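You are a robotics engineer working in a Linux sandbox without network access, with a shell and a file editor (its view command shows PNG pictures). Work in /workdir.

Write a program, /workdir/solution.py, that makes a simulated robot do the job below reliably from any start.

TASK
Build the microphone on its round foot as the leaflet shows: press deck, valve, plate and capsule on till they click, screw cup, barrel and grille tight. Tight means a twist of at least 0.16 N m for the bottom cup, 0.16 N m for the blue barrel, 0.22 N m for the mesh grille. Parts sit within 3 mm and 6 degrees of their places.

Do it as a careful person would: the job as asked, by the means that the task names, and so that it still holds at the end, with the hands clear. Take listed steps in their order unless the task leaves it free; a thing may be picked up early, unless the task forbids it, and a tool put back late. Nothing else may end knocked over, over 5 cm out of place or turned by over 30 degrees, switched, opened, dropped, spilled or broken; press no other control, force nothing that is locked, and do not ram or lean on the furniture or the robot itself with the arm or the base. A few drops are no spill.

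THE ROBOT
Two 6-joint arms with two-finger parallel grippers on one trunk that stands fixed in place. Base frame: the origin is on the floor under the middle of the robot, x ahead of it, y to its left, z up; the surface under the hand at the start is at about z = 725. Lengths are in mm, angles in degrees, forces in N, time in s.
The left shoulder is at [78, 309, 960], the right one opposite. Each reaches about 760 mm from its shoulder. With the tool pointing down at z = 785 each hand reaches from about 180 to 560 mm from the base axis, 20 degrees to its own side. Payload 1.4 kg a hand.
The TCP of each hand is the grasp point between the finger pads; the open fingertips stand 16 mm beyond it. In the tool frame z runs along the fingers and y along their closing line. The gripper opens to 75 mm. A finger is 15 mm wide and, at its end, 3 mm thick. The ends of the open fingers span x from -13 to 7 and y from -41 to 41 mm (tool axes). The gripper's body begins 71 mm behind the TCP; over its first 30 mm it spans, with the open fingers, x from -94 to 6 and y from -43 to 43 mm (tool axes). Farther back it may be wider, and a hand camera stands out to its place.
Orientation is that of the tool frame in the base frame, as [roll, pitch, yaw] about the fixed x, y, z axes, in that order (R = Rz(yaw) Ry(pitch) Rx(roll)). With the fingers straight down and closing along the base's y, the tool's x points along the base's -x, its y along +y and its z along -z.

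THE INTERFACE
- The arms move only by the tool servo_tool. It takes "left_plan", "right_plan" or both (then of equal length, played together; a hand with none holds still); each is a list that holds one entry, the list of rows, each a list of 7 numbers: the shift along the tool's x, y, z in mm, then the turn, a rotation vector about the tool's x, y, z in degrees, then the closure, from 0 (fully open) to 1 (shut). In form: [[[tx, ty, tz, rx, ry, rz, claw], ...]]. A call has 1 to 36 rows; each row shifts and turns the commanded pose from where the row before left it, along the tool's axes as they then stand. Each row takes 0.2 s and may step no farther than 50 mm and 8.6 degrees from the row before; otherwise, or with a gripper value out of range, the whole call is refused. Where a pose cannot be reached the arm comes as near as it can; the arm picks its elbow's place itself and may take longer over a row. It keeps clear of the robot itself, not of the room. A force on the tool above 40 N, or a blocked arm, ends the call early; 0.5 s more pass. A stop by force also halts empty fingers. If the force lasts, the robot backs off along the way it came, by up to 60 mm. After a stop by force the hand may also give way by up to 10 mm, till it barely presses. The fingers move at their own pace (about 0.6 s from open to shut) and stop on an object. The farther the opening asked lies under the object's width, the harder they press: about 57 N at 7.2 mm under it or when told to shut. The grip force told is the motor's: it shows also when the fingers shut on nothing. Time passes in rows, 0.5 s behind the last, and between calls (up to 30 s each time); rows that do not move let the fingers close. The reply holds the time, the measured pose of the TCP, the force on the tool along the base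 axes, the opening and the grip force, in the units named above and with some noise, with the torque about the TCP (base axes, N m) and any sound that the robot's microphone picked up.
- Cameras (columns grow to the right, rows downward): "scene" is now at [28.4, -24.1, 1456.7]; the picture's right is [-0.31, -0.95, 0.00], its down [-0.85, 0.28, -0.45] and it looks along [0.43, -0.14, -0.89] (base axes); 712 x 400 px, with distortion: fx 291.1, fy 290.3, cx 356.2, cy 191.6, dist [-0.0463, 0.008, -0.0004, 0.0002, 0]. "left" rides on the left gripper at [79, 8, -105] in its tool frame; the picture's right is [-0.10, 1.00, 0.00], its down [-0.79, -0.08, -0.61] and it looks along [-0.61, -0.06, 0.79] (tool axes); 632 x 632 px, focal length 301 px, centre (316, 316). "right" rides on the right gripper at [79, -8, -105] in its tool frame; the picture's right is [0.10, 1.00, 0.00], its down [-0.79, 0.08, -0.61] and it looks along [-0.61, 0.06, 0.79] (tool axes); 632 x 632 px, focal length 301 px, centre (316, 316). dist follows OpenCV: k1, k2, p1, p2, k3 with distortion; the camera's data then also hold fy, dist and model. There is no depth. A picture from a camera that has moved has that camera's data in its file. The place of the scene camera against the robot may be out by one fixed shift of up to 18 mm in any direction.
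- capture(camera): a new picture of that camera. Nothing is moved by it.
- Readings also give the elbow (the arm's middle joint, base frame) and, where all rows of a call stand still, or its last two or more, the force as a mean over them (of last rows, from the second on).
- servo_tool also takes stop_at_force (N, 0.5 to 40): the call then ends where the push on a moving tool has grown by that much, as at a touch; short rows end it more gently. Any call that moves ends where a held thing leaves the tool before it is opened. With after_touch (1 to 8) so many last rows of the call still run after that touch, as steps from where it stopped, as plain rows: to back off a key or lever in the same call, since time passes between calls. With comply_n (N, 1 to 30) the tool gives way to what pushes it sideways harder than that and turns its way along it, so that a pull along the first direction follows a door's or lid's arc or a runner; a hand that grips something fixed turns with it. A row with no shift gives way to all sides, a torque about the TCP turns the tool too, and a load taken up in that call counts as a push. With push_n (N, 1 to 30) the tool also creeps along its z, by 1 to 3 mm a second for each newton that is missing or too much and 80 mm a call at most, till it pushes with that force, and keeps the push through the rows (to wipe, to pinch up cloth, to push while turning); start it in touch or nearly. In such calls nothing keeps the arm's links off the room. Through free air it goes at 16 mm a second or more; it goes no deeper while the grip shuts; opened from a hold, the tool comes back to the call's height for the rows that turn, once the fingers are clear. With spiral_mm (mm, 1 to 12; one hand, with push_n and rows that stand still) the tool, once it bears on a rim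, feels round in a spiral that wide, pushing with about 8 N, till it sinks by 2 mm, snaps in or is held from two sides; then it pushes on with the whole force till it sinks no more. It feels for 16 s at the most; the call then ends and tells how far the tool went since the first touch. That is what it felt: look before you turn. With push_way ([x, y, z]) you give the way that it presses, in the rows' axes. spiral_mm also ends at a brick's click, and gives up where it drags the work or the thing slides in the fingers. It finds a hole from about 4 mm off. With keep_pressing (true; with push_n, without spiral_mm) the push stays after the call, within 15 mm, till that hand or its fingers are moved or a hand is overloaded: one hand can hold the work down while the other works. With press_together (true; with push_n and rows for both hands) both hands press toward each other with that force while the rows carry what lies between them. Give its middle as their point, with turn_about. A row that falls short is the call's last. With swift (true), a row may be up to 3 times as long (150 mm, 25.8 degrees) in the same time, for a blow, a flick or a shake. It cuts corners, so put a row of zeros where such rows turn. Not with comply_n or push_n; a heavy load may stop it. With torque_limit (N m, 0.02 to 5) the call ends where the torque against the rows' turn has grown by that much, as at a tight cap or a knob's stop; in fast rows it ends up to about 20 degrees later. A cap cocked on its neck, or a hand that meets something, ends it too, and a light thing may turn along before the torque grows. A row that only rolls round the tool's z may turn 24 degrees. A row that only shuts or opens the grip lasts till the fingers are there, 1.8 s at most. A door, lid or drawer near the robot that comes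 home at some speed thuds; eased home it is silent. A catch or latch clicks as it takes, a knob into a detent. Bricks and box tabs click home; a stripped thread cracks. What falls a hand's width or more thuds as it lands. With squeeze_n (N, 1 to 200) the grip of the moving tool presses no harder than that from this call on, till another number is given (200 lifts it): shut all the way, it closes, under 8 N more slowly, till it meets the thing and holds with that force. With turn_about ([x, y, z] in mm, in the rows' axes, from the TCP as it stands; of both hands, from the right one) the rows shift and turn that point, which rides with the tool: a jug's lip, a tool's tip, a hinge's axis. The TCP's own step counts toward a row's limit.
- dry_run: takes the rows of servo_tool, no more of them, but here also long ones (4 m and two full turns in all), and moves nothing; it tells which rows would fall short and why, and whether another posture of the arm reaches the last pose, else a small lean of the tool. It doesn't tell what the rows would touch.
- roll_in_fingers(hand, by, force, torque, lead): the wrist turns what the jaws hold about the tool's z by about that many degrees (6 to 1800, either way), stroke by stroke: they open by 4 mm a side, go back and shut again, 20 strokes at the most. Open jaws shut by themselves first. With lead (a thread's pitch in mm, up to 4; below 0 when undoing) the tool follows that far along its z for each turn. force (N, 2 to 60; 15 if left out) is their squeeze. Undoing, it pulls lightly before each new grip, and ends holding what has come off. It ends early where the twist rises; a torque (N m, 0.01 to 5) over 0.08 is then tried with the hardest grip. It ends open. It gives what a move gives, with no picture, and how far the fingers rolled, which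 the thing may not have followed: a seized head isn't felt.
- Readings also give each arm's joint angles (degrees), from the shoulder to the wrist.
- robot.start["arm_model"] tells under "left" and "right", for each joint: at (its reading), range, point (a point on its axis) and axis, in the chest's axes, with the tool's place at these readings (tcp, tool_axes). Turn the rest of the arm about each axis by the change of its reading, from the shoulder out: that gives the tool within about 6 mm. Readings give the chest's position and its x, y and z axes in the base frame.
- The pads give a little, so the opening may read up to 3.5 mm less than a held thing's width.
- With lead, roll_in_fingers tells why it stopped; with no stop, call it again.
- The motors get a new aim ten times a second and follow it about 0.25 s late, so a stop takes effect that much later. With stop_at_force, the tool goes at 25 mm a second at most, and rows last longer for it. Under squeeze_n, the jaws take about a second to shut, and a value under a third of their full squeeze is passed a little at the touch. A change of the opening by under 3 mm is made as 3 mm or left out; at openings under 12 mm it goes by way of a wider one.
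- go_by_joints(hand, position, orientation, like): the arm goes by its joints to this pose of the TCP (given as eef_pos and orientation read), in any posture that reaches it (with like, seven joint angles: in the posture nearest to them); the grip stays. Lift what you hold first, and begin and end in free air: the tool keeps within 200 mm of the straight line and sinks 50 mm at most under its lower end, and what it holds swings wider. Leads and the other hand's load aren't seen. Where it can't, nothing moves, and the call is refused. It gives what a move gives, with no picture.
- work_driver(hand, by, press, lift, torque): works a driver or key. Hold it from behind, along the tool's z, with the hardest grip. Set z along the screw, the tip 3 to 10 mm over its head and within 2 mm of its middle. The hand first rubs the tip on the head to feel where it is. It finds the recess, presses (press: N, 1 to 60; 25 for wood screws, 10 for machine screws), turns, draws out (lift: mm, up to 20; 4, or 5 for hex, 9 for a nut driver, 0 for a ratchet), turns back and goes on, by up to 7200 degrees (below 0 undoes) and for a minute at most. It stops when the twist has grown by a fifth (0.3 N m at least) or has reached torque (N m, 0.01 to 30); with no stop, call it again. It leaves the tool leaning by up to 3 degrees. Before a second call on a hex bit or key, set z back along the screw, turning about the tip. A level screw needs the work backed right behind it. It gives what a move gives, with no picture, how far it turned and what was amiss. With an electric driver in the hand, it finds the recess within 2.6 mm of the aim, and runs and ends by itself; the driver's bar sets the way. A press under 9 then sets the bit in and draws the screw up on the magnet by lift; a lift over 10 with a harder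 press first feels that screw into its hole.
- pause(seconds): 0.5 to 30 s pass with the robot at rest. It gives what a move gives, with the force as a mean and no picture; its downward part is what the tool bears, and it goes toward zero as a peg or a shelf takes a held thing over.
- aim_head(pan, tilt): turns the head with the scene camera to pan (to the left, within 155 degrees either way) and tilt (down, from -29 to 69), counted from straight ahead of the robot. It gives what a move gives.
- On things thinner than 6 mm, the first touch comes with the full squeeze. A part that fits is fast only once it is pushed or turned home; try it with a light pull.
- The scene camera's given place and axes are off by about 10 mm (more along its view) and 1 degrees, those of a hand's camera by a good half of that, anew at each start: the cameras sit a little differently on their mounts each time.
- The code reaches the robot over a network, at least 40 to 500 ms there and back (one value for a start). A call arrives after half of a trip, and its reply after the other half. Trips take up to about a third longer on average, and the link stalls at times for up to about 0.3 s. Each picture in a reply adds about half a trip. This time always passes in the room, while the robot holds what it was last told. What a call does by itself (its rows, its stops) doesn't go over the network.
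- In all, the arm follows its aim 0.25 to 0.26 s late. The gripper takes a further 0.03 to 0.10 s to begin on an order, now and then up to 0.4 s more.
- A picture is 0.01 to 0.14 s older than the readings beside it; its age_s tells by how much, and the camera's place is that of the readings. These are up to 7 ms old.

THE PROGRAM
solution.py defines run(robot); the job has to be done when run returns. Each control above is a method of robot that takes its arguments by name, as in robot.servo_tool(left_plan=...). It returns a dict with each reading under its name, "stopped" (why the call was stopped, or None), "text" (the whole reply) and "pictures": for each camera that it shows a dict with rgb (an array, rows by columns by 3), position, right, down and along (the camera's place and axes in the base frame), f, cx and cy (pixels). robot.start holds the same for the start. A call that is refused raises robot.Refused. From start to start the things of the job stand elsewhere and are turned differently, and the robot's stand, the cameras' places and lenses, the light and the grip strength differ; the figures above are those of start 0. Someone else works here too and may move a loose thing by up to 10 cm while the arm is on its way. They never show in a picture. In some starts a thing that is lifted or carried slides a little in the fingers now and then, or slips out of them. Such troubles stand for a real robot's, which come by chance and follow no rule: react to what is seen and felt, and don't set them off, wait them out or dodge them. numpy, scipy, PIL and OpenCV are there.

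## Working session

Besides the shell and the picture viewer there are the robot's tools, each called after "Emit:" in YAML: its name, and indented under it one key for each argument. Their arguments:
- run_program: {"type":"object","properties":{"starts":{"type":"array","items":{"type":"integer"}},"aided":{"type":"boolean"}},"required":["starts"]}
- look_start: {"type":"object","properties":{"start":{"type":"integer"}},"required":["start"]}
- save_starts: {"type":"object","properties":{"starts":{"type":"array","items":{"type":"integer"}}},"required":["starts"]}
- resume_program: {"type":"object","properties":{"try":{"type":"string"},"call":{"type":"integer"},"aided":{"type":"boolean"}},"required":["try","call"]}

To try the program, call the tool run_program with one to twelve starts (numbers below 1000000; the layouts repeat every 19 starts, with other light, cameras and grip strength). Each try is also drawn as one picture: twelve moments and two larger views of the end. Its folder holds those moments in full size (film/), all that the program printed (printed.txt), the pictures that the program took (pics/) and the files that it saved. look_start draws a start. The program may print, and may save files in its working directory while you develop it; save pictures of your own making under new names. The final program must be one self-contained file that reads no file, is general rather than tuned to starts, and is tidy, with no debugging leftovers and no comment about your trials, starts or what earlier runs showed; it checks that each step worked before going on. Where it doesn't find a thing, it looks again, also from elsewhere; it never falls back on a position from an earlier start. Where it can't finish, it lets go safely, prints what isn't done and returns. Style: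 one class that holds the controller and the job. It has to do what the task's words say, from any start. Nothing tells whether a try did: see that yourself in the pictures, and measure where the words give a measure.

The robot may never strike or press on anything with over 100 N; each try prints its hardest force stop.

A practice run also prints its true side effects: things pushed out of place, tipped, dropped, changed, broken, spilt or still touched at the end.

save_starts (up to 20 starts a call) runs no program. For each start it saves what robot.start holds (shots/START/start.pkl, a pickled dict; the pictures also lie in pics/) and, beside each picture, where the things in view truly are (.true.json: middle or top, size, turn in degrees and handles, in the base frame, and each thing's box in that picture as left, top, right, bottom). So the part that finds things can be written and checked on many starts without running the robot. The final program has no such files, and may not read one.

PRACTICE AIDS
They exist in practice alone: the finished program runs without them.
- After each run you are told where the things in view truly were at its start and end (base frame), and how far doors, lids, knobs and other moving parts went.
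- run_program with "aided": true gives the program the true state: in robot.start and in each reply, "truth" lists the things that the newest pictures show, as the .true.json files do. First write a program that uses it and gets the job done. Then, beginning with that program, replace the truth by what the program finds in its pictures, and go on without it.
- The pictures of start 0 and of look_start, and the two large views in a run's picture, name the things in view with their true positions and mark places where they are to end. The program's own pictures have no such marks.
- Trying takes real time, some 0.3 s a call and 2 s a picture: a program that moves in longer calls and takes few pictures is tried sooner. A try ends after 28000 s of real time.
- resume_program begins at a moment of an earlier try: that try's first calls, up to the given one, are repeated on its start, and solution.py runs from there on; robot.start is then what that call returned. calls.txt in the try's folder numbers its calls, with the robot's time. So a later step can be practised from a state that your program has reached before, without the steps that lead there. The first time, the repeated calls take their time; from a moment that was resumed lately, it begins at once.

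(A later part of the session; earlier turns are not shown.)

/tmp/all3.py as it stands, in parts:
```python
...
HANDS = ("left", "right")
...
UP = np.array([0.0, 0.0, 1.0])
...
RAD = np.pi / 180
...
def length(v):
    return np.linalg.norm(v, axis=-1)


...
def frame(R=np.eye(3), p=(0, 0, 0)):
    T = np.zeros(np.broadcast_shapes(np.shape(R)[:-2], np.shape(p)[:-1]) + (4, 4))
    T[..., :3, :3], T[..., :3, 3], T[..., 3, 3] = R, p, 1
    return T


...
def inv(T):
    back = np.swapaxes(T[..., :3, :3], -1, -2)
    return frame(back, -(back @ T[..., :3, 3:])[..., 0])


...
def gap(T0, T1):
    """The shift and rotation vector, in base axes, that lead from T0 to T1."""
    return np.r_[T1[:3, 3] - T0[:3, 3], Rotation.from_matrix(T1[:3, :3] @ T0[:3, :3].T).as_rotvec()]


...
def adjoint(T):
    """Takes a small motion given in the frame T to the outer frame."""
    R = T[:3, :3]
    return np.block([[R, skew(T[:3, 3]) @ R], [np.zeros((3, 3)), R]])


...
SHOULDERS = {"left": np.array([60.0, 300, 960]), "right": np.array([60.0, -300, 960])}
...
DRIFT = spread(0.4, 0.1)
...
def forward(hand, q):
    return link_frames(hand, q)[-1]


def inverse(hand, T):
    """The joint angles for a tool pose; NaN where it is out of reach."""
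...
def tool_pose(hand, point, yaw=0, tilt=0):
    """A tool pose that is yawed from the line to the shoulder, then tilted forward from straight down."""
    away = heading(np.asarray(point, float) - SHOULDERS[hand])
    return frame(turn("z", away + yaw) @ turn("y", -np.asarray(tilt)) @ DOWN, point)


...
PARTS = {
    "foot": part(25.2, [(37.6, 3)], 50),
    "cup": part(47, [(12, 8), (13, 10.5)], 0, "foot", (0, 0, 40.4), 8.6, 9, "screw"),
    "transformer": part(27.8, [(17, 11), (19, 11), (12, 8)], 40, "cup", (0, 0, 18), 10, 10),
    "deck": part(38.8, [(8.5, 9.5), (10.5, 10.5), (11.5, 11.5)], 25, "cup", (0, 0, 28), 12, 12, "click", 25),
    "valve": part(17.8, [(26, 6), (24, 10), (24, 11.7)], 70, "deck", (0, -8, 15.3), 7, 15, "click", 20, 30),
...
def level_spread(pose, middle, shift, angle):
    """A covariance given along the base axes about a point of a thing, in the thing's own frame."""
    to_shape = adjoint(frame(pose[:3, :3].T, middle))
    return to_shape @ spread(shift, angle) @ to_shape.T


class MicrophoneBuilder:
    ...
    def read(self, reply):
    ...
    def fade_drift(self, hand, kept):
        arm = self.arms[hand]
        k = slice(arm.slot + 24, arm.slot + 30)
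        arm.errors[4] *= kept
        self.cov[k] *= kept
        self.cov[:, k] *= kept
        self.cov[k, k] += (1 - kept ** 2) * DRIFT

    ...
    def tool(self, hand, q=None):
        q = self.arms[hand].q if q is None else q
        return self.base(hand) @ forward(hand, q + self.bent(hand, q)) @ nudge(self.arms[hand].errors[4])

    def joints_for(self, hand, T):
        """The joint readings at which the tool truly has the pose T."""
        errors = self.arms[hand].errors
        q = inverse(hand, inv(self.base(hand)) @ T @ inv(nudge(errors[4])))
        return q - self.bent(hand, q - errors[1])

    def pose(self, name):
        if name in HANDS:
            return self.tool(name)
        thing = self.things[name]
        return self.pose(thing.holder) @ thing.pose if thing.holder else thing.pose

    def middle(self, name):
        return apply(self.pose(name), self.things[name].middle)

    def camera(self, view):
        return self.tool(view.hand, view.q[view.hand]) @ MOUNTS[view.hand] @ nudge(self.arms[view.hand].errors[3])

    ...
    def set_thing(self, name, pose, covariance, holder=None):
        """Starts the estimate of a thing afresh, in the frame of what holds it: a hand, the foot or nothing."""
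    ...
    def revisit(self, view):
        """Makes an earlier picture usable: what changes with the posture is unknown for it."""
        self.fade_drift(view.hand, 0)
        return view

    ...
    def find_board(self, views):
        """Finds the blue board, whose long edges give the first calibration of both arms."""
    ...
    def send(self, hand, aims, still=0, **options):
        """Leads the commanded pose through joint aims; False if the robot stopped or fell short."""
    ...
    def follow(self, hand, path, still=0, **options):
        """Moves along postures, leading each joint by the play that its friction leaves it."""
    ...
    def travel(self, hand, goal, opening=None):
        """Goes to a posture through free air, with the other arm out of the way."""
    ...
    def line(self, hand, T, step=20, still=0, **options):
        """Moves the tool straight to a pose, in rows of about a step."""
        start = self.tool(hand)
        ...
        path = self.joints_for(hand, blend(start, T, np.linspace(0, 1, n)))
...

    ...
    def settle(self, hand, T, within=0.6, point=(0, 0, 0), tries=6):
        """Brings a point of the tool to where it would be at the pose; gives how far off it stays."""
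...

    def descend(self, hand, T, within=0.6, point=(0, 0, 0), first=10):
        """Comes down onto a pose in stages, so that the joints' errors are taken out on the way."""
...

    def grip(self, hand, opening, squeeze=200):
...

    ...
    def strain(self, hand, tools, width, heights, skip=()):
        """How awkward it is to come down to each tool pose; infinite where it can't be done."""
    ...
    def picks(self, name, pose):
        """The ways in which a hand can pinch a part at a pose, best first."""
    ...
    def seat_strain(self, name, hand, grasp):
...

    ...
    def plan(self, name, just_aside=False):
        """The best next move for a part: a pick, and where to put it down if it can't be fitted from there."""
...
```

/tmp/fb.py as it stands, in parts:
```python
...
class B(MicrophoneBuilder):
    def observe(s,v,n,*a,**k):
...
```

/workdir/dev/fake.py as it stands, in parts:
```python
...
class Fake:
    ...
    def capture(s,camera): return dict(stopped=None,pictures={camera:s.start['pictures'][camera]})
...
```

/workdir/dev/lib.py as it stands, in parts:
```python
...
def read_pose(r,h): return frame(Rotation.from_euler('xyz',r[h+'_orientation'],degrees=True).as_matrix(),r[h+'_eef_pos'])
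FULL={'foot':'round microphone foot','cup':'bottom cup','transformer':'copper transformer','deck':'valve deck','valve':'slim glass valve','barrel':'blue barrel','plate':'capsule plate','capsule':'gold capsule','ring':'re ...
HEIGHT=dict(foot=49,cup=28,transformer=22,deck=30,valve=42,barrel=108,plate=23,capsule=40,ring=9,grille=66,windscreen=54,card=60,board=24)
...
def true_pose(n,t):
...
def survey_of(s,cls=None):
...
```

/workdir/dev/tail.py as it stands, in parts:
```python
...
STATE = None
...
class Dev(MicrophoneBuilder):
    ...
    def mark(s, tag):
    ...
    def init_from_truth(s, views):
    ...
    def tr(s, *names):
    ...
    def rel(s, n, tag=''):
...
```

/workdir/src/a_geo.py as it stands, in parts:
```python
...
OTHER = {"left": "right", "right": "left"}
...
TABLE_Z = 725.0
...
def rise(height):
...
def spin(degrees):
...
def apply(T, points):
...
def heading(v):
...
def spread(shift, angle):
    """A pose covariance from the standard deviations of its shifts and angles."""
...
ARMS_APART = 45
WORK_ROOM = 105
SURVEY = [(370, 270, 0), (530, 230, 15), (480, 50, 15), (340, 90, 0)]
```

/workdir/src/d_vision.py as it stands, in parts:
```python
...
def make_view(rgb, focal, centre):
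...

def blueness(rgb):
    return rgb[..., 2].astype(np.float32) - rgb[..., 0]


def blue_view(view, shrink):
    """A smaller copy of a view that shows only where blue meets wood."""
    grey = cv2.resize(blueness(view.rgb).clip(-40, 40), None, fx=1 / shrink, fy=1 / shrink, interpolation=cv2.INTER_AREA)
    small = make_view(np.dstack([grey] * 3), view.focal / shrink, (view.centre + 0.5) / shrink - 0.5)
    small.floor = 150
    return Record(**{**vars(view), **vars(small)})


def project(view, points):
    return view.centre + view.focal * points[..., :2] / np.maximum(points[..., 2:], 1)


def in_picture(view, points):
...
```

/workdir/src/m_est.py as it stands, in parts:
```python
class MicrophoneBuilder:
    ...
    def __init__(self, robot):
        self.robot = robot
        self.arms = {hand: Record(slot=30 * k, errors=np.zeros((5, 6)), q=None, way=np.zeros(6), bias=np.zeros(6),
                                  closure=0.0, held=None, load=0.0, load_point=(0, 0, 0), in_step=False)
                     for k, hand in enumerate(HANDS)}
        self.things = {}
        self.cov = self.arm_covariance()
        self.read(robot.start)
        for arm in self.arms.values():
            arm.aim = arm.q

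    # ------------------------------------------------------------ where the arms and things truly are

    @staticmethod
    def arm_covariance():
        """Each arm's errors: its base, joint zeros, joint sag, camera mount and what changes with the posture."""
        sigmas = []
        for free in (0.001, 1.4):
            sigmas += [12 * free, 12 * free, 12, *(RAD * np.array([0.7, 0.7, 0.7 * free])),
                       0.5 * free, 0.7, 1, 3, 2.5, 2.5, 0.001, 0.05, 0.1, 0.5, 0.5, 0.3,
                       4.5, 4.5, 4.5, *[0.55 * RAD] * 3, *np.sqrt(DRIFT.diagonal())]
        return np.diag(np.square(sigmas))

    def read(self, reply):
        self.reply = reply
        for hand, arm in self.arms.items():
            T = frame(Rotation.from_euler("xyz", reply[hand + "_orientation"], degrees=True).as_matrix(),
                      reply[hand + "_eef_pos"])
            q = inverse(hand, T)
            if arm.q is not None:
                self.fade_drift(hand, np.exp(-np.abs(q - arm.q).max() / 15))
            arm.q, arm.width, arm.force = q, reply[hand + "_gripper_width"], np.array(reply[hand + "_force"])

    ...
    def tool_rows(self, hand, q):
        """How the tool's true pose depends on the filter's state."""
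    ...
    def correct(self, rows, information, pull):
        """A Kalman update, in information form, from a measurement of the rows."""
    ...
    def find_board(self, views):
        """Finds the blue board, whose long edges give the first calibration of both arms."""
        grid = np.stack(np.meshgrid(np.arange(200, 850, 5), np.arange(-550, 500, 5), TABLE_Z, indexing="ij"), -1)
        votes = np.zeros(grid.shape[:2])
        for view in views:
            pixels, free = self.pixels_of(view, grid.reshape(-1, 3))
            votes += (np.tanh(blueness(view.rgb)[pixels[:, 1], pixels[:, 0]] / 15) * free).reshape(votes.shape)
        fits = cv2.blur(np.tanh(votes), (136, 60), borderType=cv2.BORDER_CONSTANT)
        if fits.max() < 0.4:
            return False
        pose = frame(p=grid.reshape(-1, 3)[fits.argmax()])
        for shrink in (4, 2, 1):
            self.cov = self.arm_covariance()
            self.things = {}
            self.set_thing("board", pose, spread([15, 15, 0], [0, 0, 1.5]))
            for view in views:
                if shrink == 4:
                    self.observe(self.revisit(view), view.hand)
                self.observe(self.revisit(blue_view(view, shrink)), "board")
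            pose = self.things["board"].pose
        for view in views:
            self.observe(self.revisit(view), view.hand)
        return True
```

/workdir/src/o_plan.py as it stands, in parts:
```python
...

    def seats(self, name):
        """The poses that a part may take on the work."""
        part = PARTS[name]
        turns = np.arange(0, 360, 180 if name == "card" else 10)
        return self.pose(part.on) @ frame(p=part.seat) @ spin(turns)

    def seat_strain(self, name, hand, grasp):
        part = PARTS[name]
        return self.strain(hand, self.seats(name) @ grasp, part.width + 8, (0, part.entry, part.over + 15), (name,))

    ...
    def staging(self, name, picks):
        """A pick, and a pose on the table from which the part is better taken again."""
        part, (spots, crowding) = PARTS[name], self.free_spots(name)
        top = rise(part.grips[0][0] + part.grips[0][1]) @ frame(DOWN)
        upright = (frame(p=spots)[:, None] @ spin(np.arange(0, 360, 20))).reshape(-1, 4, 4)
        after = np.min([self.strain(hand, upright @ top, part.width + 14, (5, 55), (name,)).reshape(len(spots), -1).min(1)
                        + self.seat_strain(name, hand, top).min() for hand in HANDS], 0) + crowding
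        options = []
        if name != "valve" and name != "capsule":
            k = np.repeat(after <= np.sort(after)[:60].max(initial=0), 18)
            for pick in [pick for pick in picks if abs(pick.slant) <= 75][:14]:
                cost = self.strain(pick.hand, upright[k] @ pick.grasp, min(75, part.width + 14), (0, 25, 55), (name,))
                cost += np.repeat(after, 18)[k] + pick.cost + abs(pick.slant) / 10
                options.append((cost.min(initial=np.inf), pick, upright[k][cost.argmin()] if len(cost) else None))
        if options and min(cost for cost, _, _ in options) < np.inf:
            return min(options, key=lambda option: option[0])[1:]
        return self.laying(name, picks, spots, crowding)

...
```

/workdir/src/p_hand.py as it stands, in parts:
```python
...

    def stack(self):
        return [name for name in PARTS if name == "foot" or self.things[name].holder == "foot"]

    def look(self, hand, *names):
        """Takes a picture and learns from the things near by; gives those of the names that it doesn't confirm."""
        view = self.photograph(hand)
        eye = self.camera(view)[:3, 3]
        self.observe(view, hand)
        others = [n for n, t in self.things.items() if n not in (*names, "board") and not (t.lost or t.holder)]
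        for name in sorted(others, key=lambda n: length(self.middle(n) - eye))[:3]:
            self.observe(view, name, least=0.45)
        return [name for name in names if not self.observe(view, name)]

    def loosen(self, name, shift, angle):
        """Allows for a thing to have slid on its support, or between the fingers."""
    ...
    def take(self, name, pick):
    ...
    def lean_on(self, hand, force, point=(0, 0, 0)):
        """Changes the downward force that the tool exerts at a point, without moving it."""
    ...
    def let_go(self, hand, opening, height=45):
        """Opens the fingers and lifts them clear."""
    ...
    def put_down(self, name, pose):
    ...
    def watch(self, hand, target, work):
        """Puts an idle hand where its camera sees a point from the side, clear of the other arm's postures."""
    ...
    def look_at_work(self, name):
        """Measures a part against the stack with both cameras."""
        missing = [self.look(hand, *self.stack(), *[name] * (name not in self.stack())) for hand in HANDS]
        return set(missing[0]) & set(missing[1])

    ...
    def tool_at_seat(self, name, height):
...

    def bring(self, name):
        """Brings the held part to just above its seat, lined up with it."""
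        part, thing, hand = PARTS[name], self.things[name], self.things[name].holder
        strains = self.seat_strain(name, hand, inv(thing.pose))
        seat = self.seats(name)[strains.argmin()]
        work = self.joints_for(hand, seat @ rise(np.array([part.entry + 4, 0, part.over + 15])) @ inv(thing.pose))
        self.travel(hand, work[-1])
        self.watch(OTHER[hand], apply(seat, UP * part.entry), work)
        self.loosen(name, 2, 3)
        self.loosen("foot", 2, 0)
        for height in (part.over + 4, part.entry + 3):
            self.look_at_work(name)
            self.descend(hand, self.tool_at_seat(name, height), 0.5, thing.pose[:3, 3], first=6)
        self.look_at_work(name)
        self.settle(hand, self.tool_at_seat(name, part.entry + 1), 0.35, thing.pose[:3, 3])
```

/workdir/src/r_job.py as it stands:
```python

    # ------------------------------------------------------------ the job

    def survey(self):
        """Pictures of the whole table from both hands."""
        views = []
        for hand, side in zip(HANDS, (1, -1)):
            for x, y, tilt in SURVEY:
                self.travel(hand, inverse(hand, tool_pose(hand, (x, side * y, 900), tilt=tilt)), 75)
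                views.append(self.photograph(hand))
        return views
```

```bash
cd /workdir; cat > /tmp/fb2.py <<'EOF'
exec(open('/workdir/dev/lib.py').read())
out=[]
for s in [0,2,3,5,6,7,8,9,11,13,14]:
    b,views,T=survey_of(s); b.find_board(views)
    off=b.things['board'].pose@inv(true_pose('board',T['board']))
    for n in PARTS:
        if n in T and T[n]['tilt']==0 and n not in('windscreen',):
            X=off@true_pose(n,T[n]); b.set_thing(n,X,level_spread(X,UP*HEIGHT[n]/2,[.4,.4,.2],[.1,.1,1]))
    k=b.things['board'].slot; b.cov[k:k+6]=0; b.cov[:,k:k+6]=0
    b.cov[0,0]+=9; b.cov[1,1]+=9; b.cov[5,5]+=(.5*RAD)**2; b.cov[6,6]+=.25
    for v in views:
        b.revisit(v)
        for n in b.things:
            if n!='board' and length(b.middle(n)-b.camera(v)[:3,3])<380: b.observe(v,n,.45)
    for h in HANDS:
        b.fade_drift(h,0); row=[]
        q0=inverse(h,read_pose(b.robot.start,h))
        for q in (q0,inverse(h,tool_pose(h,(400,SHOULDERS[h][1]*.5,785))),inverse(h,tool_pose(h,(330,SHOULDERS[h][1]*.6,900)))):
            row.append(gap(forward(h,q),inv(off)@b.tool(h,q)))
        print(s,h[0],*(r[:3].round(1) for r in row),(row[1][3:]/RAD).round(1),b.arms[h].errors[1].round(1),b.arms[h].errors[3][:3].round(1),(b.arms[h].errors[3][3:]/RAD).round(1))
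        out.append(np.r_[row[0][:3],row[1][:3],row[2][:3],b.arms[h].errors[1],b.arms[h].errors[3][:3],b.arms[h].errors[3][3:]/RAD])
out=np.array(out); print(out.mean(0)); print(out.std(0))
EOF
python /tmp/fb2.py
```

```text
0 l [-2.6 -4.5  2.3] [0.4 7.  2.8] [-0.1  6.4  2.7] [2.5 2.  0.2] [ 0.   0.9  0.1  3.   1.1 -0.2] [-2.1 -3.5 -0.9] [-0.9  0.2  0.1]
0 r [-4.7  4.1  1.4] [-1.8  1.8  0.6] [-4.5  4.3  0.3] [ 2.  -1.7 -2.5] [-0.3  0.3 -0.5 -1.3  2.1  1.5] [ 3.  -4.4  6.2] [-0.3 -0.3 -0.1]
2 l [-2.8 -1.6  0.5] [ 0.1 -1.2  1.6] [-1.6 -1.9  0.7] [ 1.7 -3.6 -0.9] [ 0.   0.4  0.2 -2.1  2.1  0.7] [ 6.6 -3.  -0.5] [-0.2  0.3 -0. ]
2 r [-2.  -0.6  0.6] [-1.  -3.   2.2] [-2.7 -1.1  1.4] [-0.3 -0.1 -3. ] [-0.1  0.8  0.2  0.4  0.4  2.3] [-6.  -2.2  9.6] [-0.6  0.4 -0.2]
3 l [ 1.   2.1 -0.9] [ 3.5  4.4 -0.6] [ 1.5  2.1 -1.2] [-1.5  1.5  0.4] [ 0.  -0.3  0.1  1.2 -2.6  0.9] [-6.8 -3.2 -0.7] [-1.4  2.   0.1]
3 r [-1.6  8.3 -4.7] [-0.9  5.7 -5.5] [-2.6  8.8 -6.3] [ 4.6 -2.5 -1.3] [-0.8  0.3  0.5 -4.3  4.2  0.2] [-1.7  6.1  0.3] [ 1.2 -1.5 -1. ]
5 l [-5.2  5.3  2. ] [-2.2 -0.9  1.4] [-3.8 -3.4  1.3] [-1.2 -2.8  3.6] [ 0.   0.7 -0.1 -2.7 -0.9 -2.9] [-0.4 -5.2  5. ] [-0.6  0.4  0.2]
5 r [-2.3  0.4  0.9] [-0.2 -0.4  1.7] [-2.   0.2  0.6] [-0.1 -0.6 -2.1] [-0.3 -0.1  0.1  0.2  0.1  1.8] [ 3.5 -3.   0.7] [-1.  -0.1  0.3]
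6 l [-4.1  2.9  1. ] [1.7 8.1 0.2] [-1.2  4.7  0.1] [ 0.6  3.1 -3.2] [ 0.1  0.8 -0.7  4.1 -2.   4.3] [ 7.6 -3.9  6.3] [-0.5 -0.3  0.4]
6 r [-3.  -4.   1.8] [-1.6 -6.5  2.5] [-2.9 -4.   2.4] [0.  1.5 0.8] [-0.6  0.5  0.1  1.4  1.5 -1.7] [-3.7  3.  -5.8] [-0.   0.4 -0. ]
7 l [-1.6  8.3  1.9] [-0.6  7.2  3. ] [-3.7  5.   2.7] [0.7 3.9 4.3] [-0.   0.  -0.9  5.3 -1.8 -2.9] [ -1.3  -2.  -12.8] [-0.1 -0.5  0.7]
7 r [-4.8  9.6  0.3] [-0.7  6.   0.7] [-2.6  7.3  0.4] [ 1.6 -4.9  1.7] [-0.6 -0.1 -0.4 -4.3  0.2 -2.3] [10.7 -5.6 -3.1] [-0.2 -0.4 -0.4]
8 l [-3.  -0.4 -0.2] [2.4 0.9 2.3] [-1.6 -0.4  1.3] [ 1.5 -1.2 -0.2] [-0.   0.3 -1.   1.6  0.8  0.7] [ 9.7 -0.9 -1.4] [ 0.4 -0.6  0.1]
8 r [-5.1  3.2  0.5] [-1.2 -1.4  0.4] [-3.3  1.8 -0. ] [ 2.7 -0.5  1.8] [-0.7  0.4  0.  -1.1  3.3 -3.2] [ 4.4 -0.6 -0.5] [-0.3  0.4  0.2]
9 l [-3.3  0.3  1.4] [-0.  -0.5  2.9] [-2.5 -1.   0.8] [ 0.2 -2.2 -0.4] [ 0.1 -0.8  0.7 -1.4  0.2  0.2] [ 3.  -1.6  2.8] [-0.3 -0.4 -0.2]
9 r [  9.8 -11.2  -0.4] [  4.8 -12.5   0.7] [  6.3 -10.6   0.1] [-1.2  6.   2.1] [-0.1  0.1  1.8  4.   1.3 -2.8] [  4.1 -11.9   0.3] [-2.5 -2.9 -0.4]
11 l [-1.5 -5.7 -0.2] [-0.2  7.3  3.4] [-2.8  6.6  0.8] [0.4 1.6 1.7] [ 0.  -0.8  1.   2.  -1.  -1.6] [ 3.2 -9.1  2.2] [-1.  -0.5 -0.2]
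11 r [-3.9  0.7  1.6] [-1.  -2.   2.7] [-3.  -0.1  1.4] [-0.3 -1.2 -1.3] [-0.2  0.5  0.5 -0.7  0.1  0.8] [-4.7 -8.   3.3] [-0.1 -0.  -0.1]
13 l [  5.2 -10.4  -4.5] [ 3.9 -0.9 -8. ] [ 1.4 -2.3 -9.1] [-0.9  1.9 -0.1] [-0.  -0.5 -0.1  2.4 -2.5  0.6] [ 1.  -7.4  8.2] [-1.2 -1.3  0.9]
13 r [-2.4 -1.7  2. ] [-0.7 -5.2  2.4] [-2.8 -2.5  2. ] [ 1.2  1.  -4.2] [-0.5  0.4 -0.2  0.9  2.5  3.2] [-0.5 -7.8  1.5] [-0.7  0.4 -0.3]
14 l [-2.8 -5.7  1.6] [1.7 4.6 1.6] [-1.6  3.9 -0.7] [1.5 0.2 1.4] [ 0.1 -0.2  0.4  2.   0.3 -1.4] [ 5.3 -2.3  4.2] [-0.8 -0.9  0.2]
14 r [-4.   1.1  1.6] [-0.2 -1.4  1.6] [-3.3  0.7  0.8] [ 0.9 -0.5 -2.6] [-0.3  0.2 -0.4  0.4  1.5  1.7] [-6.1 -4.  -9.4] [ 0.1  0.7 -0.3]
[-2.03  0.01  0.48  0.28  0.78  0.95 -1.78  1.11  0.12 -0.19  0.17  0.06  0.5   0.49 -0.    1.31 -3.67  0.7  -0.5  -0.2  -0.01]
[3.41 5.4  1.82 1.86 5.07 2.66 2.31 4.44 2.69 0.28 0.47 0.62 2.53 1.76 2.06 4.96 3.84 5.2  0.72 0.93 0.39]
```

```bash
cd /workdir && cat > dev/ed.py <<'EOF'
def sub(f,a,b):
    f='/workdir/src/'+f if '/' not in f else f
    s=open(f).read(); assert a in s,(f,a); assert s.count(a)==1,('ambiguous',f,a); open(f,'w').write(s.replace(a,b,1))
def between(f,a,z,b):
    f='/workdir/src/'+f if '/' not in f else f
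    s=open(f).read(); i=s.index(a); j=s.index(z,i) if z else len(s); open(f,'w').write(s[:i]+b+s[j:])
EOF
python - <<'EOF'
exec(open('/workdir/dev/ed.py').read())
between('m_est.py','    @staticmethod\n    def arm_covariance','    def read(self','''    def start_filter(self):
        """Each arm's errors: its base, joint zeros, joint sag, camera mount and what changes with the posture.

        Together they leave the TCP near its reading over the table; the left arm fixes the base frame."""
        sigmas = []
        for free in (0.001, 1):
            sigmas += [25, 25, 15, *(RAD * np.array([0.7, 0.7, free])), 0.6 * free, 0.7, 0.9, 2.8, 2.3, 2.3,
                       0.001, 0.05, 0.1, 0.5, 0.5, 0.3, 5, 5, 5, *[0.65 * RAD] * 3, *np.sqrt(DRIFT.diagonal())]
        self.things, self.cov = {}, np.diag(np.square(sigmas))
        for hand, sigma in zip(HANDS, ([0.5, 0.5, 3.5], [4.5, 7, 3.5])):
            T = tool_pose(hand, (400, SHOULDERS[hand][1] / 2, 785))
            rows = (adjoint(inv(frame(p=T[:3, 3]))) @ self.tool_rows(hand, inverse(hand, T)))[:3]
            self.correct(rows, np.diag(np.power(sigma, -2.0)), np.zeros(3))

''')
sub('m_est.py','''        self.things = {}
        self.cov = self.arm_covariance()
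        self.read(robot.start)
''','''        self.start_filter()
        self.read(robot.start)
''')
sub('m_est.py','''            self.cov = self.arm_covariance()
            self.things = {}
''','''            self.start_filter()
''')
between('d_vision.py','def blueness','def project','''def blueness(rgb):
    red, _, blue = np.moveaxis(rgb.astype(np.float32), -1, 0)
    return (blue - red) / (blue + red + 30)


def blue_view(view, shrink):
    """A smaller copy of a view that shows only where the board's blue ends."""
    blue = cv2.blur(blueness(view.rgb), (3, 3))
    blue = (blue / np.median(np.r_[blue[blue > 0.03], 0.2])).clip(0.15, 0.6) * 160
    grey = cv2.resize(blue.astype(np.float32), None, fx=1 / shrink, fy=1 / shrink, interpolation=cv2.INTER_AREA)
    small = make_view(np.dstack([grey] * 3), view.focal / shrink, (view.centre + 0.5) / shrink - 0.5)
    small.floor = 150
    return Record(**{**vars(view), **vars(small)})


''')
sub('m_est.py','np.tanh(blueness(view.rgb)[pixels[:, 1], pixels[:, 0]] / 15)','np.tanh(blueness(view.rgb)[pixels[:, 1], pixels[:, 0]] / 0.07)')
EOF
python /tmp/fb.py
```

```text
0 True 4.9s [ 2.15 -9.35  0.  ] [10.5 -8.5 -1.   0.   0.3  0.5  2.8  0.9 -0.1] [-12.2 -10.6  -2.1  -0.2   0.1  -0.2  -1.5   2.1   1.4]
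      0.92/1 0.93/0 0.86/4 0.91/2 0.83/3 0.93/1 0.92/6 0.64/3
      0.93/0 0.94/0 0.86/2 0.92/3 0.84/0 0.94/2 0.93/4 0.68/1
      0.93/0 0.93/1 0.84/2 0.90/6 0.83/0 0.93/3 0.91/6 0.65/2
1 True 4.2s [ 3.25 -8.67  0.  ] [ 8.4  0.1 -9.   0.  -0.5  0.6  2.1 -1.  -3.4] [ -4.5 -11.9  -7.1  -0.1  -0.3   0.6  -0.8   1.5   2. ]
      0.87/2 0.92/1 0.82/4 0.88/2 0.73/2 0.93/1 0.90/6 0.83/0
      0.88/0 0.93/0 0.82/1 0.87/2 0.75/0 0.93/3 0.92/3 0.83/0
      0.87/0 0.91/1 0.77/3 0.70/0 0.74/1 0.91/5 0.90/5 0.83/1
2 True 4.2s [1.08 0.39 0.  ] [-13.6  -4.2  -9.8   0.   -0.2   0.   -1.3   2.1   0.7] [-0.7 -3.9 -1.  -0.1  0.7  1.  -1.2  1.7  2.3]
      0.79/1 0.93/3 0.90/6 0.85/2 0.93/1 0.91/1 0.86/6 0.93/1
      0.84/0 0.93/4 0.91/2 0.86/1 0.93/0 0.92/3 0.86/3 0.94/1
      0.84/1 0.91/5 0.89/6 0.85/1 0.92/0 0.89/3 0.84/4 0.94/1
3 True 2.6s [-2.49 -9.2   0.  ] [ 6.7  2.8 -4.9  0.  -0.2  0.8  0.8 -3.   0.9] [-26.9  -3.4  -6.   -0.6   0.3   0.4  -4.1   4.3   0.3]
      0.83/1 0.94/1 0.80/5 0.86/0 0.87/8 0.93/2 0.92/11 0.86/4
      0.84/0 0.94/2 0.79/3 0.70/0 0.88/1 0.94/3 0.91/4 0.87/1
      0.80/2 0.93/3 0.75/6 0.70/0 0.86/1 0.92/3 0.89/8 0.86/1
4 True 2.4s [ 2.75 -2.7   0.  ] [-10.7   6.5 -11.3  -0.   -0.6   0.2  -2.   -1.7  -0.9] [ 13.2   1.5 -11.2   0.2  -0.4  -0.4   5.4  -3.2   0. ]
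      0.92/4 0.94/1 0.88/7 0.94/1 0.77/4 0.93/1 0.91/11 0.94/1
      0.92/0 0.94/0 0.87/3 0.65/2 0.80/0 0.93/2 0.92/3 0.94/0
      0.91/1 0.93/1 0.84/5 0.55/6 0.79/1 0.91/3 0.91/5 0.94/0
5 True 2.4s [ 3.6  -2.47  0.  ] [-10.3   6.   -0.2   0.    0.5   0.4  -2.9  -1.   -3.1] [-0.7  0.8 -6.  -0.2 -0.4  0.4  0.7  0.2  1.9]
      0.91/4 0.93/1 0.85/7 0.79/1 0.88/2 0.93/0 0.92/3 0.80/1
      0.91/0 0.93/0 0.88/2 0.81/1 0.89/0 0.94/1 0.93/2 0.78/0
      0.85/2 0.90/0 0.84/4 0.77/2 0.87/0 0.92/1 0.92/2 0.73/0
6 True 2.5s [ -1.74 -13.     0.  ] [ 10.   -6.2 -11.3   0.    0.5  -0.5   4.2  -1.9   4.3] [-5.5 -6.4 -6.4 -0.4  0.2 -0.2  2.1  1.4 -1.7]
      0.85/2 0.92/9 0.80/9 0.88/1 0.87/7 0.91/4 0.88/9 0.88/2
      0.86/0 0.91/4 0.81/4 0.88/1 0.88/1 0.91/3 0.89/5 0.87/2
      0.86/0 0.85/5 0.80/5 0.87/0 0.88/1 0.89/3 0.87/7 0.86/2
7 True 2.7s [ -1.42 -11.96   0.  ] [15.2 -0.9 -9.5  0.   0.  -0.6  5.3 -1.9 -2.8] [-32.6   1.7  -3.5  -0.5  -0.6  -0.3  -4.1   0.2  -2.3]
      0.81/2 0.93/5 0.82/35! 0.71/5 0.81/5 0.94/5 0.85/2 0.75/0
      0.78/0 0.94/1 0.83/19 0.64/6 0.82/2 0.94/1 0.83/4 0.74/2
      0.77/0 0.93/2 0.82/6 0.62/4 0.79/1 0.93/2 0.80/7 0.73/3
8 True 3.9s [-0.57 -5.55  0.  ] [-4.7 -4.6 -8.6  0.  -0.1 -0.2  0.9  0.7  0.8] [-13.1  -2.4 -12.1  -0.5  -0.4  -0.2  -0.1   3.4  -3.2]
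      0.72/1 0.93/2 0.91/8 0.74/3 0.91/5 0.93/5 0.85/9 0.94/0
      0.75/0 0.92/4 0.91/5 0.72/2 0.92/1 0.93/4 0.84/5 0.94/0
      0.75/0 0.90/5 0.88/12 0.71/6 0.88/0 0.90/5 0.80/7 0.94/0
9 True 3.6s [ 3.84 -3.82  0.  ] [-5.4 -1.7 -4.9 -0.  -0.5  1.1 -1.4  0.1  0.1] [30.7 -7.3 -1.1 -0.   0.3  1.   5.3  2.  -2.9]
      0.84/2 0.93/0 0.89/7 0.80/1 0.82/7 0.93/8 0.86/8 0.85/4
      0.84/0 0.93/0 0.88/3 0.75/2 0.81/0 0.92/4 0.86/6 0.85/1
      0.81/1 0.92/1 0.84/4 0.63/5 0.80/1 0.91/5 0.84/9 0.84/1
10 True 2.8s [ 4.64 -5.06  0.  ] [ -0.6  -0.7 -10.7  -0.   -0.3   0.2   0.9   0.5  -3.7] [ -7.  -11.8  -5.2   0.1   0.2  -0.3  -1.3   1.1  -3.2]
      0.87/1 0.93/1 0.88/4 0.88/0 0.75/5 0.90/9 0.83/6 0.90/1
      0.86/0 0.93/1 0.85/2 0.86/3 0.76/0 0.90/4 0.84/3 0.93/0
      0.85/0 0.92/1 0.80/3 0.69/4 0.74/0 0.86/6 0.83/5 0.94/1
11 True 2.3s [  1.06 -11.33   0.  ] [ 10.1  -2.1 -10.    0.   -0.6   0.9   2.6  -1.2  -1.6] [ -4.9 -11.3  -4.2  -0.1  -0.    1.   -0.5   0.2   0.8]
      0.91/1 0.94/0 0.86/7 0.84/2 0.86/3 0.94/0 0.92/9 0.85/0
      0.92/0 0.94/0 0.86/3 0.77/5 0.87/0 0.94/2 0.93/4 0.74/1
      0.88/1 0.92/1 0.84/5 0.65/4 0.83/0 0.93/3 0.91/4 0.60/3
12 True 2.2s [ 2.63 -8.5   0.  ] [ 6.2 -6.  -3.8  0.   0.2  0.   2.4  0.4  0.4] [-10.   -8.6 -10.1  -0.2  -0.5  -0.2  -0.4   0.2   2.5]
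      0.88/0 0.92/2 0.83/4 0.88/5 0.77/3 0.91/1 0.88/5 0.87/1
      0.89/0 0.92/3 0.83/3 0.89/3 0.80/1 0.89/3 0.87/3 0.86/2
      0.86/0 0.87/4 0.81/4 0.89/5 0.78/1 0.85/4 0.83/7 0.80/4
13 True 2.3s [ 1.15 -5.77  0.  ] [12.3 -0.8 -8.2  0.   0.1  1.1  1.9 -2.5  0.2] [-0.2 -9.6 -4.9 -0.3  0.  -0.1  1.7  2.6  3. ]
      0.90/3 0.93/5 0.92/5 0.82/17 0.91/4 0.94/1 0.92/9 0.78/0
      0.90/0 0.94/1 0.93/2 0.85/4 0.93/1 0.94/3 0.93/4 0.82/1
      0.89/3 0.93/1 0.92/6 0.84/1 0.91/0 0.93/4 0.92/5 0.79/1
14 True 2.4s [ 1.01 -9.46  0.  ] [  6.4  -5.6 -10.    0.   -0.2   0.9   2.2   0.   -1.5] [ -3.8 -12.9  -8.6  -0.2  -0.4   0.    0.6   1.4   1.7]
      0.93/1 0.93/0 0.92/8 0.94/2 0.91/4 0.94/1 0.92/9 0.85/0
      0.93/0 0.94/0 0.92/2 0.93/4 0.91/0 0.94/3 0.92/5 0.78/0
      0.92/0 0.93/1 0.89/4 0.72/1 0.89/1 0.93/4 0.89/10 0.72/1
15 True 2.4s [ 2.59 -2.54  0.  ] [-10.2   9.4  -5.4   0.   -0.7   0.6  -2.7  -2.   -2.5] [-13.8   4.   -3.3  -0.1   0.    0.7  -2.5  -0.6  -4.3]
      0.91/7 0.93/4 0.87/9 0.77/3 0.79/5 0.94/2 0.92/5 0.81/0
      0.90/0 0.94/0 0.87/3 0.65/1 0.79/0 0.94/0 0.92/1 0.79/1
      0.88/0 0.93/0 0.84/7 0.52/2 0.77/1 0.93/1 0.91/4 0.77/3
```

```bash
cd /workdir && python - <<'EOF'
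exec(open('/workdir/dev/ed.py').read())
between('p_hand.py','    def bring(self','','''    def work_postures(self, name):
        """The easiest seat for the held part, and the arm's postures there; a screw gets room for a stroke."""
        part, thing = PARTS[name], self.things[name]
        seats, strains = self.seats(name), self.seat_strain(name, thing.holder, inv(thing.pose))
        for reach in range(STROKE // 10 if part.joint == "screw" else 0, -1, -1):
            costs = np.max([np.roll(strains, k) for k in range(reach + 1)], 0)
            if costs.min() < np.inf:
                seat, heights = seats[costs.argmin()], np.array([part.entry + 4, part.over + 15, 0])
                poses = np.r_[seat @ rise(heights), seat @ spin(-10 * np.arange(reach + 1))]
                return seat, self.joints_for(thing.holder, poses @ inv(thing.pose))
        raise RuntimeError(f"the {thing.holder} hand can't reach the seat of the {name}")

    def bring(self, name):
        """Brings the held part to just above its seat, lined up with it."""
        part, thing, hand = PARTS[name], self.things[name], self.things[name].holder
        seat, work = self.work_postures(name)
        self.travel(hand, work[1])
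        self.watch(OTHER[hand], apply(seat, UP * part.entry), work)
        self.loosen(name, 2, 3)
        self.loosen("foot", 2, 0)
        for height in (part.over + 4, part.entry + 3):
            self.look_at_work(name)
            self.descend(hand, self.tool_at_seat(name, height), 0.5, thing.pose[:3, 3], first=6 * (height < part.over + 4 or 1))
        self.look_at_work(name)
        self.settle(hand, self.tool_at_seat(name, part.entry + 1), 0.35, thing.pose[:3, 3])
        return 10 * (len(work) - 4)

    def release(self, name):
        """Leaves a part on the stack and measures how it sits there."""
        part, thing, hand = PARTS[name], self.things[name], self.things[name].holder
        pose = inv(self.pose("foot")) @ self.pose(name)
        self.grip(hand, part.width + 12)
        self.set_thing(name, pose, spread([0.7, 0.7, 2], [1.5, 1.5, 3]), "foot")
        self.let_go(hand, part.width + 12, 25)
        self.look_at_work(name)
''')
sub('p_hand.py','first=6 * (height < part.over + 4 or 1))','first=6)')
sub('p_hand.py','''        for height in (part.over + 4, part.entry + 3):
''','''        for height in (part.over + 4, part.entry + 3)[part.over < part.entry + 8:]:
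''')
sub('a_geo.py','WORK_ROOM = 105\n','WORK_ROOM = 105\nSTROKE = 150\n')
open('/workdir/src/r_job.py','a').write('''
    def choose_site(self):
        """A place for the foot that both hands reach, with few parts in the way; gives those parts."""
        sites = np.mgrid[265:311:5, -70:1:10, TABLE_Z:TABLE_Z + 1].reshape(3, -1).T
        sites = sites[apply(inv(self.pose("board")), sites)[:, 0] < -150 - 62 - 12]
        names = list(PARTS)[1:]
        near = np.array([length((sites - self.middle(n))[:, :2]) < WORK_ROOM + self.things[n].radius for n in names])
        k = (near.sum(0) + length(sites[:, :2] - (285, -30)) / 40).argmin()
        self.site = sites[k]
        return [name for name, close in zip(names, near[:, k]) if close]

    def place_foot(self):
        poses, options = frame(p=self.site) @ spin(np.arange(0, 360, 15)), []
        for pick in self.picks("foot", self.pose("foot"))[:40]:
            costs = self.strain(pick.hand, poses @ pick.grasp, 42, (0, 25, 55), ("foot",)) + pick.cost
            options.append((costs.min(), pick, poses[costs.argmin()]))
        _, pick, pose = min(options, key=lambda option: option[0])
        self.take("foot", pick)
        self.put_down("foot", pose)

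    def fetch(self, name):
        """Takes a part so that it can be fitted, putting it down for a new grasp where need be."""
        for _ in range(4):
            pick, place = self.plan(name)
            self.take(name, pick)
            if place is None:
                return
            self.put_down(name, place)
        raise RuntimeError(f"no hand gets a good hold of the {name}")

    def move_aside(self, name):
        pick, place = self.plan(name, just_aside=True)
        self.take(name, pick)
        self.put_down(name, place)
''')
EOF
cat > /tmp/j_mech.py <<'EOF'
def snap(b, name, hand):
    o = b.robot.capture(camera=OTHER[hand]); b.tr(name, 'foot')

def ramp(b, name, forces):
    hand = b.things[name].holder; pt = b.things[name].pose[:3, 3]
    for f in forces:
        ok = b.lean_on(hand, f, pt); b.send(hand, [], still=2); b.rel(name, f'push {f}')
        print('      aim-q', b.arms[hand].aim - b.arms[hand].q)
        if not ok or 'click' in b.reply['text']: break

def screw_builtin(b, name, hand):
    arm = b.arms[hand]
    for k in range(4):
        b.read(b.robot.roll_in_fingers(hand=hand, by=360, force=25, torque=0.3, lead=1.5)); print('   TEXT', b.reply['text'][:420].replace('\n', ' | '))
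        b.rel(name, 'rolled'); snap(b, name, hand)
        if 'rose' in b.reply['text'] or 'rises' in b.reply['text'] or 'tight' in b.reply['text'] or b.reply['stopped']: break
    arm.aim, arm.way, arm.in_step, arm.load, arm.bias = arm.q, np.zeros(6), False, 0, np.zeros(6)
    arm.closure = 1 - arm.width / 75

def screw_own(b, name, hand, stroke):
    arm, part, thing = b.arms[hand], PARTS[name], b.things[name]
    for k in range(10):
        axis, T0 = b.seat(name), b.tool(hand)
        s = np.r_[.3, np.arange(1, int(stroke / 7.5) + 1)] * 7.5
        path = b.joints_for(hand, axis @ spin(-s) @ inv(axis) @ T0)
        ok = b.follow(hand, path, still=2, torque_limit=0.3)
        print('   stroke', k, ok, 'turned %.0f' % heading((inv(b.tool(hand)) @ T0)[:3, 0]), 'aim-q', arm.aim - arm.q); b.rel(name, 'stroke'); snap(b, name, hand)
        if not ok or 'torque' in str(b.reply['stopped']): break
        b.lean_on(hand, 0); b.grip(hand, part.width + 10)
        height = (inv(axis) @ b.pose(name))[2, 3]; T1 = axis @ rise(height) @ inv(thing.pose)
        b.follow(hand, b.joints_for(hand, axis @ spin(-s[::-1][2:]) @ inv(axis) @ T1)); b.follow(hand, [b.joints_for(hand, T1)], still=1)
        b.settle(hand, T1, .7, tries=2)
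        b.grip(hand, 0); b.lean_on(hand, 4)

def job(b):
    if not STATE:
        views = b.survey(); b.find_board(views); b.init_from_truth(views); b.mark('surveyed')
        for n in b.choose_site(): b.move_aside(n); b.tr(n)
        print('site', b.site); b.place_foot(); b.tr('foot'); b.mark('foot')
    own = int(b.robot.truth[FULL['ring']]['centre'][0]) % 2 == 0
    for name in list(PARTS)[1:]:
        part = PARTS[name]
        if b.things[name].holder == 'foot': continue
        b.fetch(name); b.tr(name); b.mark(name + '_held')
        stroke = b.bring(name); hand = b.things[name].holder; b.rel(name, 'over'); b.tr(name, 'foot'); b.mark(name + '_over')
        b.line(hand, b.tool_at_seat(name, part.entry - 4 if part.joint == 'screw' else -.5), step=3, still=2); b.rel(name, 'down')
        ramp(b, name, [3, 6, 10, 14, 18, 22, 26, 30] if part.joint == 'click' else [3, 6] if name != 'windscreen' else [3, 6, 10, 14]); snap(b, name, hand)
        if part.joint == 'screw':
            b.lean_on(hand, 4)
            if own: screw_own(b, name, hand, stroke)
            else: screw_builtin(b, name, hand)
        b.lean_on(hand, 0); b.rel(name, 'eased')
        b.release(name); b.rel(name, 'left'); b.tr(name, 'foot'); b.mark(name + '_done')
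EOF
cd /workdir && python dev/build.py /tmp/j_mech.py && python dev/fake.py 8 | grep -v "push\|aim-q\|truth\|look\|grip\|rolled\|TEXT\|settle" | cut -c1-200
```

```text
built 1430 lines
board [0. 0. 0.]
== surveyed call 19 t 22.5
Traceback (most recent call last):
  File "/workdir/solution.py", line 1372, in run
    job(b)
    ~~~^^^
  File "/workdir/solution.py", line 1415, in job
    for n in b.choose_site(): b.move_aside(n); b.tr(n)
                              ~~~~~~~~~~~~^^^
  File "/workdir/solution.py", line 1266, in move_aside
    pick, place = self.plan(name, just_aside=True)
                  ~~~~~~~~~^^^^^^^^^^^^^^^^^^^^^^^
  File "/workdir/solution.py", line 1354, in plan
    t = time.process_time(); p, to = MicrophoneBuilder.plan(s, name, *a, **k); X = s.pose(name) @ p.grasp
                                     ~~~~~~~~~~~~~~~~~~~~~~^^^^^^^^^^^^^^^^^^
  File "/workdir/solution.py", line 1016, in plan
    return self.staging(name, kinds)
           ~~~~~~~~~~~~^^^^^^^^^^^^^
  File "/workdir/solution.py", line 1034, in staging
    return self.laying(name, picks, spots, crowding)
           ~~~~~~~~~~~^^^^^^^^^^^^^^^^^^^^^^^^^^^^^^
  File "/workdir/solution.py", line 1058, in laying
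    raise RuntimeError(f"no hand can take the {name}")
RuntimeError: no hand can take the plate
sim time 22.5 cpu 6.8565332889556885
```

```bash
cd /workdir && python - <<'EOF'
exec(open('/workdir/dev/ed.py').read())
between('o_plan.py','    def seats(self','    def seat_strain','''    def place_of(self, name):
        """Where a part is on the stack, or is going to be."""
        if name in self.fitted:
            return self.pose(name)
        return self.place_of(PARTS[name].on) @ frame(p=PARTS[name].seat) if PARTS[name].on else frame(p=self.site)

    def seats(self, name):
        """The poses that a part may take on the stack."""
        turns = np.arange(0, 360, 180 if name == "card" else 10)
        return self.place_of(PARTS[name].on) @ frame(p=PARTS[name].seat) @ spin(turns)

''')
sub('o_plan.py','+ self.seat_strain(name, hand, top).min() for hand','+ min(self.seat_strain(name, hand, top).min(), 90) for hand')
sub('m_est.py','''        self.start_filter()
        self.read(robot.start)
''','''        self.fitted = []
        self.start_filter()
        self.read(robot.start)
''')
between('p_hand.py','    def stack(self)','    def look(self','')
sub('p_hand.py','''missing = [self.look(hand, *self.stack(), *[name] * (name not in self.stack())) for hand in HANDS]''','''missing = [self.look(hand, *self.fitted, name) for hand in HANDS]''')
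sub('r_job.py','''        self.put_down("foot", pose)
''','''        self.put_down("foot", pose)
        self.fitted.append("foot")
''')
sub('/tmp/j_mech.py',"b.mark(name + '_done')","b.fitted.append(name); b.mark(name + '_done')")
sub('/tmp/j_mech.py',"if b.things[name].holder == 'foot': continue","if name in b.fitted: continue")
EOF
python dev/build.py /tmp/j_mech.py; F='push\|aim-q\|truth\|look\|grip\|rolled\|TEXT\|settle\|rel \|_held\|_over\|stroke'; (python dev/fake.py 8 | grep -v "$F" | cut -c1-200 > /tmp/o8) & python dev/fake.py 0 | grep -v "$F" | cut -c1-200; wait; cat /tmp/o8
```

```text
built 1434 lines
board [0. 0. 0.]
== surveyed call 19 t 22.3
   plan capsule 7.2s right rank 1 slant 98 steep 1 open 52 cost 21 -> LIE 274,-239
site [285. -30. 725.]
== foot call 65 t 76.5
   plan cup 2.0s left rank 0 slant 0 steep 0 open 69 cost 16 fit
   watch right True 14.9s dist 438 slope 40 bearing 78 q [-17.35   0.64  17.84  66.52   0.     0.  ]
== cup_done call 106 t 127.6
   plan transformer 0.7s left rank 1 slant 0 steep 0 open 50 cost 31 fit
   watch right True 5.6s dist 423 slope 38 bearing 78 q [-17.35   0.64  17.84  66.52   0.     0.  ]
== transformer_done call 140 t 164.1
   plan deck 1.6s left rank 0 slant 0 steep 0 open 61 cost 21 fit
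   watch right True 5.5s dist 416 slope 37 bearing 78 q [-17.35   0.64  17.84  66.52   0.     0.  ]
== deck_done call 185 t 206.8
   plan valve 8.3s left rank 1 slant 98 steep 8 open 40 cost 29 -> LIE 253,317
   plan valve 0.3s left rank 2 slant 68 steep 22 open 40 cost 24 fit
   watch right True 4.0s dist 270 slope 25 bearing 48 q [  6.81 -39.99  73.57  13.2   42.09  25.7 ]
== valve_done call 259 t 287.1
   plan card 0.0s left rank 0 slant 8 steep 8 open 24 cost 20 fit
   watch right True 5.4s dist 270 slope 25 bearing 24 q [ 75.48 -34.16  59.06  24.44 -36.54  51.74]
== card_done call 299 t 329.3
   watch right True 9.2s dist 423 slope 38 bearing 78 q [-17.35   0.64  17.84  66.52   0.     0.  ]
== barrel_done call 369 t 417.2
   plan plate 1.0s right rank 0 slant 0 steep 0 open 61 cost 18 fit
   watch left True 4.3s dist 270 slope 15 bearing -36 q [-78.42 -41.24  57.3   18.13  34.7  -37.71]
== plate_done call 417 t 469.5
   plan capsule 0.1s right rank 1 slant 90 steep 8 open 52 cost 20 fit
   watch left True 0.9s dist 266 slope 11 bearing -36 q [-78.42 -41.24  57.3   18.13  34.7  -37.71]
== capsule_done call 462 t 515.6
   plan ring 1.3s right rank 1 slant 8 steep 8 open 72 cost 24 fit
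   watch left True 3.2s dist 270 slope 15 bearing -12 q [-96.08   4.21  19.04  60.14  62.28 -77.3 ]
== ring_done call 502 t 558.2
   plan grille 2.9s right rank 0 slant -45 steep 45 open 69 cost 32 -> up 250,-220
   plan grille 1.3s right rank 0 slant 0 steep 0 open 69 cost 10 fit
   watch left True 6.8s dist 270 slope 25 bearing -96 q [  0.16  24.26  49.62  33.28 -76.96 -87.34]
== grille_done call 573 t 652.4
   plan windscreen 0.6s right rank 0 slant 15 steep 15 open 75 cost 14 fit
   watch left True 2.0s dist 270 slope 5 bearing -60 q [ -2.63 -25.56  71.7  -21.33 -67.6  -54.02]
== windscreen_done call 612 t 703.6
sim time 703.6 cpu 109.4330108165741
board [0. 0. 0.]
== surveyed call 19 t 22.5
   plan plate 8.6s right rank 0 slant 0 steep 0 open 61 cost 14 -> up 250,-340
site [285. -30. 725.]
== foot call 64 t 74.4
   plan cup 1.6s left rank 0 slant 0 steep 0 open 69 cost 16 fit
   watch right True 15.6s dist 438 slope 40 bearing 78 q [-17.35   0.64  17.84  66.52  -0.    -0.  ]
== cup_done call 179 t 256.5
   plan transformer 1.7s left rank 1 slant 0 steep 0 open 50 cost 20 fit
   watch right True 5.6s dist 423 slope 38 bearing 78 q [-17.35   0.64  17.84  66.52  -0.    -0.  ]
== transformer_done call 212 t 288.2
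   plan deck 0.9s left rank 0 slant 0 steep 0 open 61 cost 24 fit
   watch right True 5.5s dist 416 slope 37 bearing 78 q [-17.35   0.64  17.84  66.52  -0.    -0.  ]
== deck_done call 257 t 333.7
   plan valve 11.1s left rank 1 slant 98 steep 8 open 40 cost 27 -> LIE 258,240
   plan valve 0.4s left rank 2 slant 68 steep 22 open 40 cost 23 fit
   watch right True 4.9s dist 270 slope 25 bearing 60 q [  4.68 -19.45  62.37  15.75  50.72   9.38]
== valve_done call 331 t 410.0
   plan card 0.0s left rank 0 slant 0 steep 2 open 24 cost 19 fit
   watch right True 4.5s dist 270 slope 15 bearing 84 q [ -0.84   9.49  35.64  48.81  64.   -56.34]
== card_done call 371 t 453.4
   watch right True 4.4s dist 283 slope 20 bearing 85 q [ -0.84   9.49  35.64  48.81  64.   -56.34]
== barrel_done call 513 t 618.3
   plan plate 1.5s right rank 0 slant 0 steep 0 open 61 cost 10 fit
   watch left True 4.4s dist 270 slope 15 bearing -36 q [-78.42 -41.24  57.3   18.13  34.7  -37.71]
== plate_done call 560 t 673.6
   plan capsule 0.1s right rank 1 slant -75 steep 23 open 52 cost 30 fit
   watch left True 1.2s dist 266 slope 11 bearing -36 q [-78.42 -41.24  57.3   18.13  34.7  -37.71]
== capsule_done call 605 t 720.5
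   plan ring 0.7s right rank 1 slant 15 steep 15 open 72 cost 30 fit
   watch left True 3.3s dist 270 slope 15 bearing -12 q [-96.08   4.21  19.04  60.14  62.28 -77.3 ]
== ring_done call 645 t 762.7
   plan grille 3.2s right rank 0 slant -45 steep 45 open 69 cost 26 -> up 250,-180
   plan grille 1.4s right rank 0 slant 0 steep 0 open 69 cost 10 fit
   watch left True 3.1s dist 270 slope 5 bearing -84 q [-13.94 -30.84  62.85   7.84 -61.96  41.18]
== grille_done call 789 t 929.2
   plan windscreen 0.6s right rank 0 slant 15 steep 15 open 75 cost 13 fit
   watch left True 1.0s dist 272 slope -8 bearing -84 q [-13.94 -30.84  62.85   7.84 -61.96  41.18]
== windscreen_done call 826 t 969.5
sim time 969.5 cpu 106.89049053192139
```

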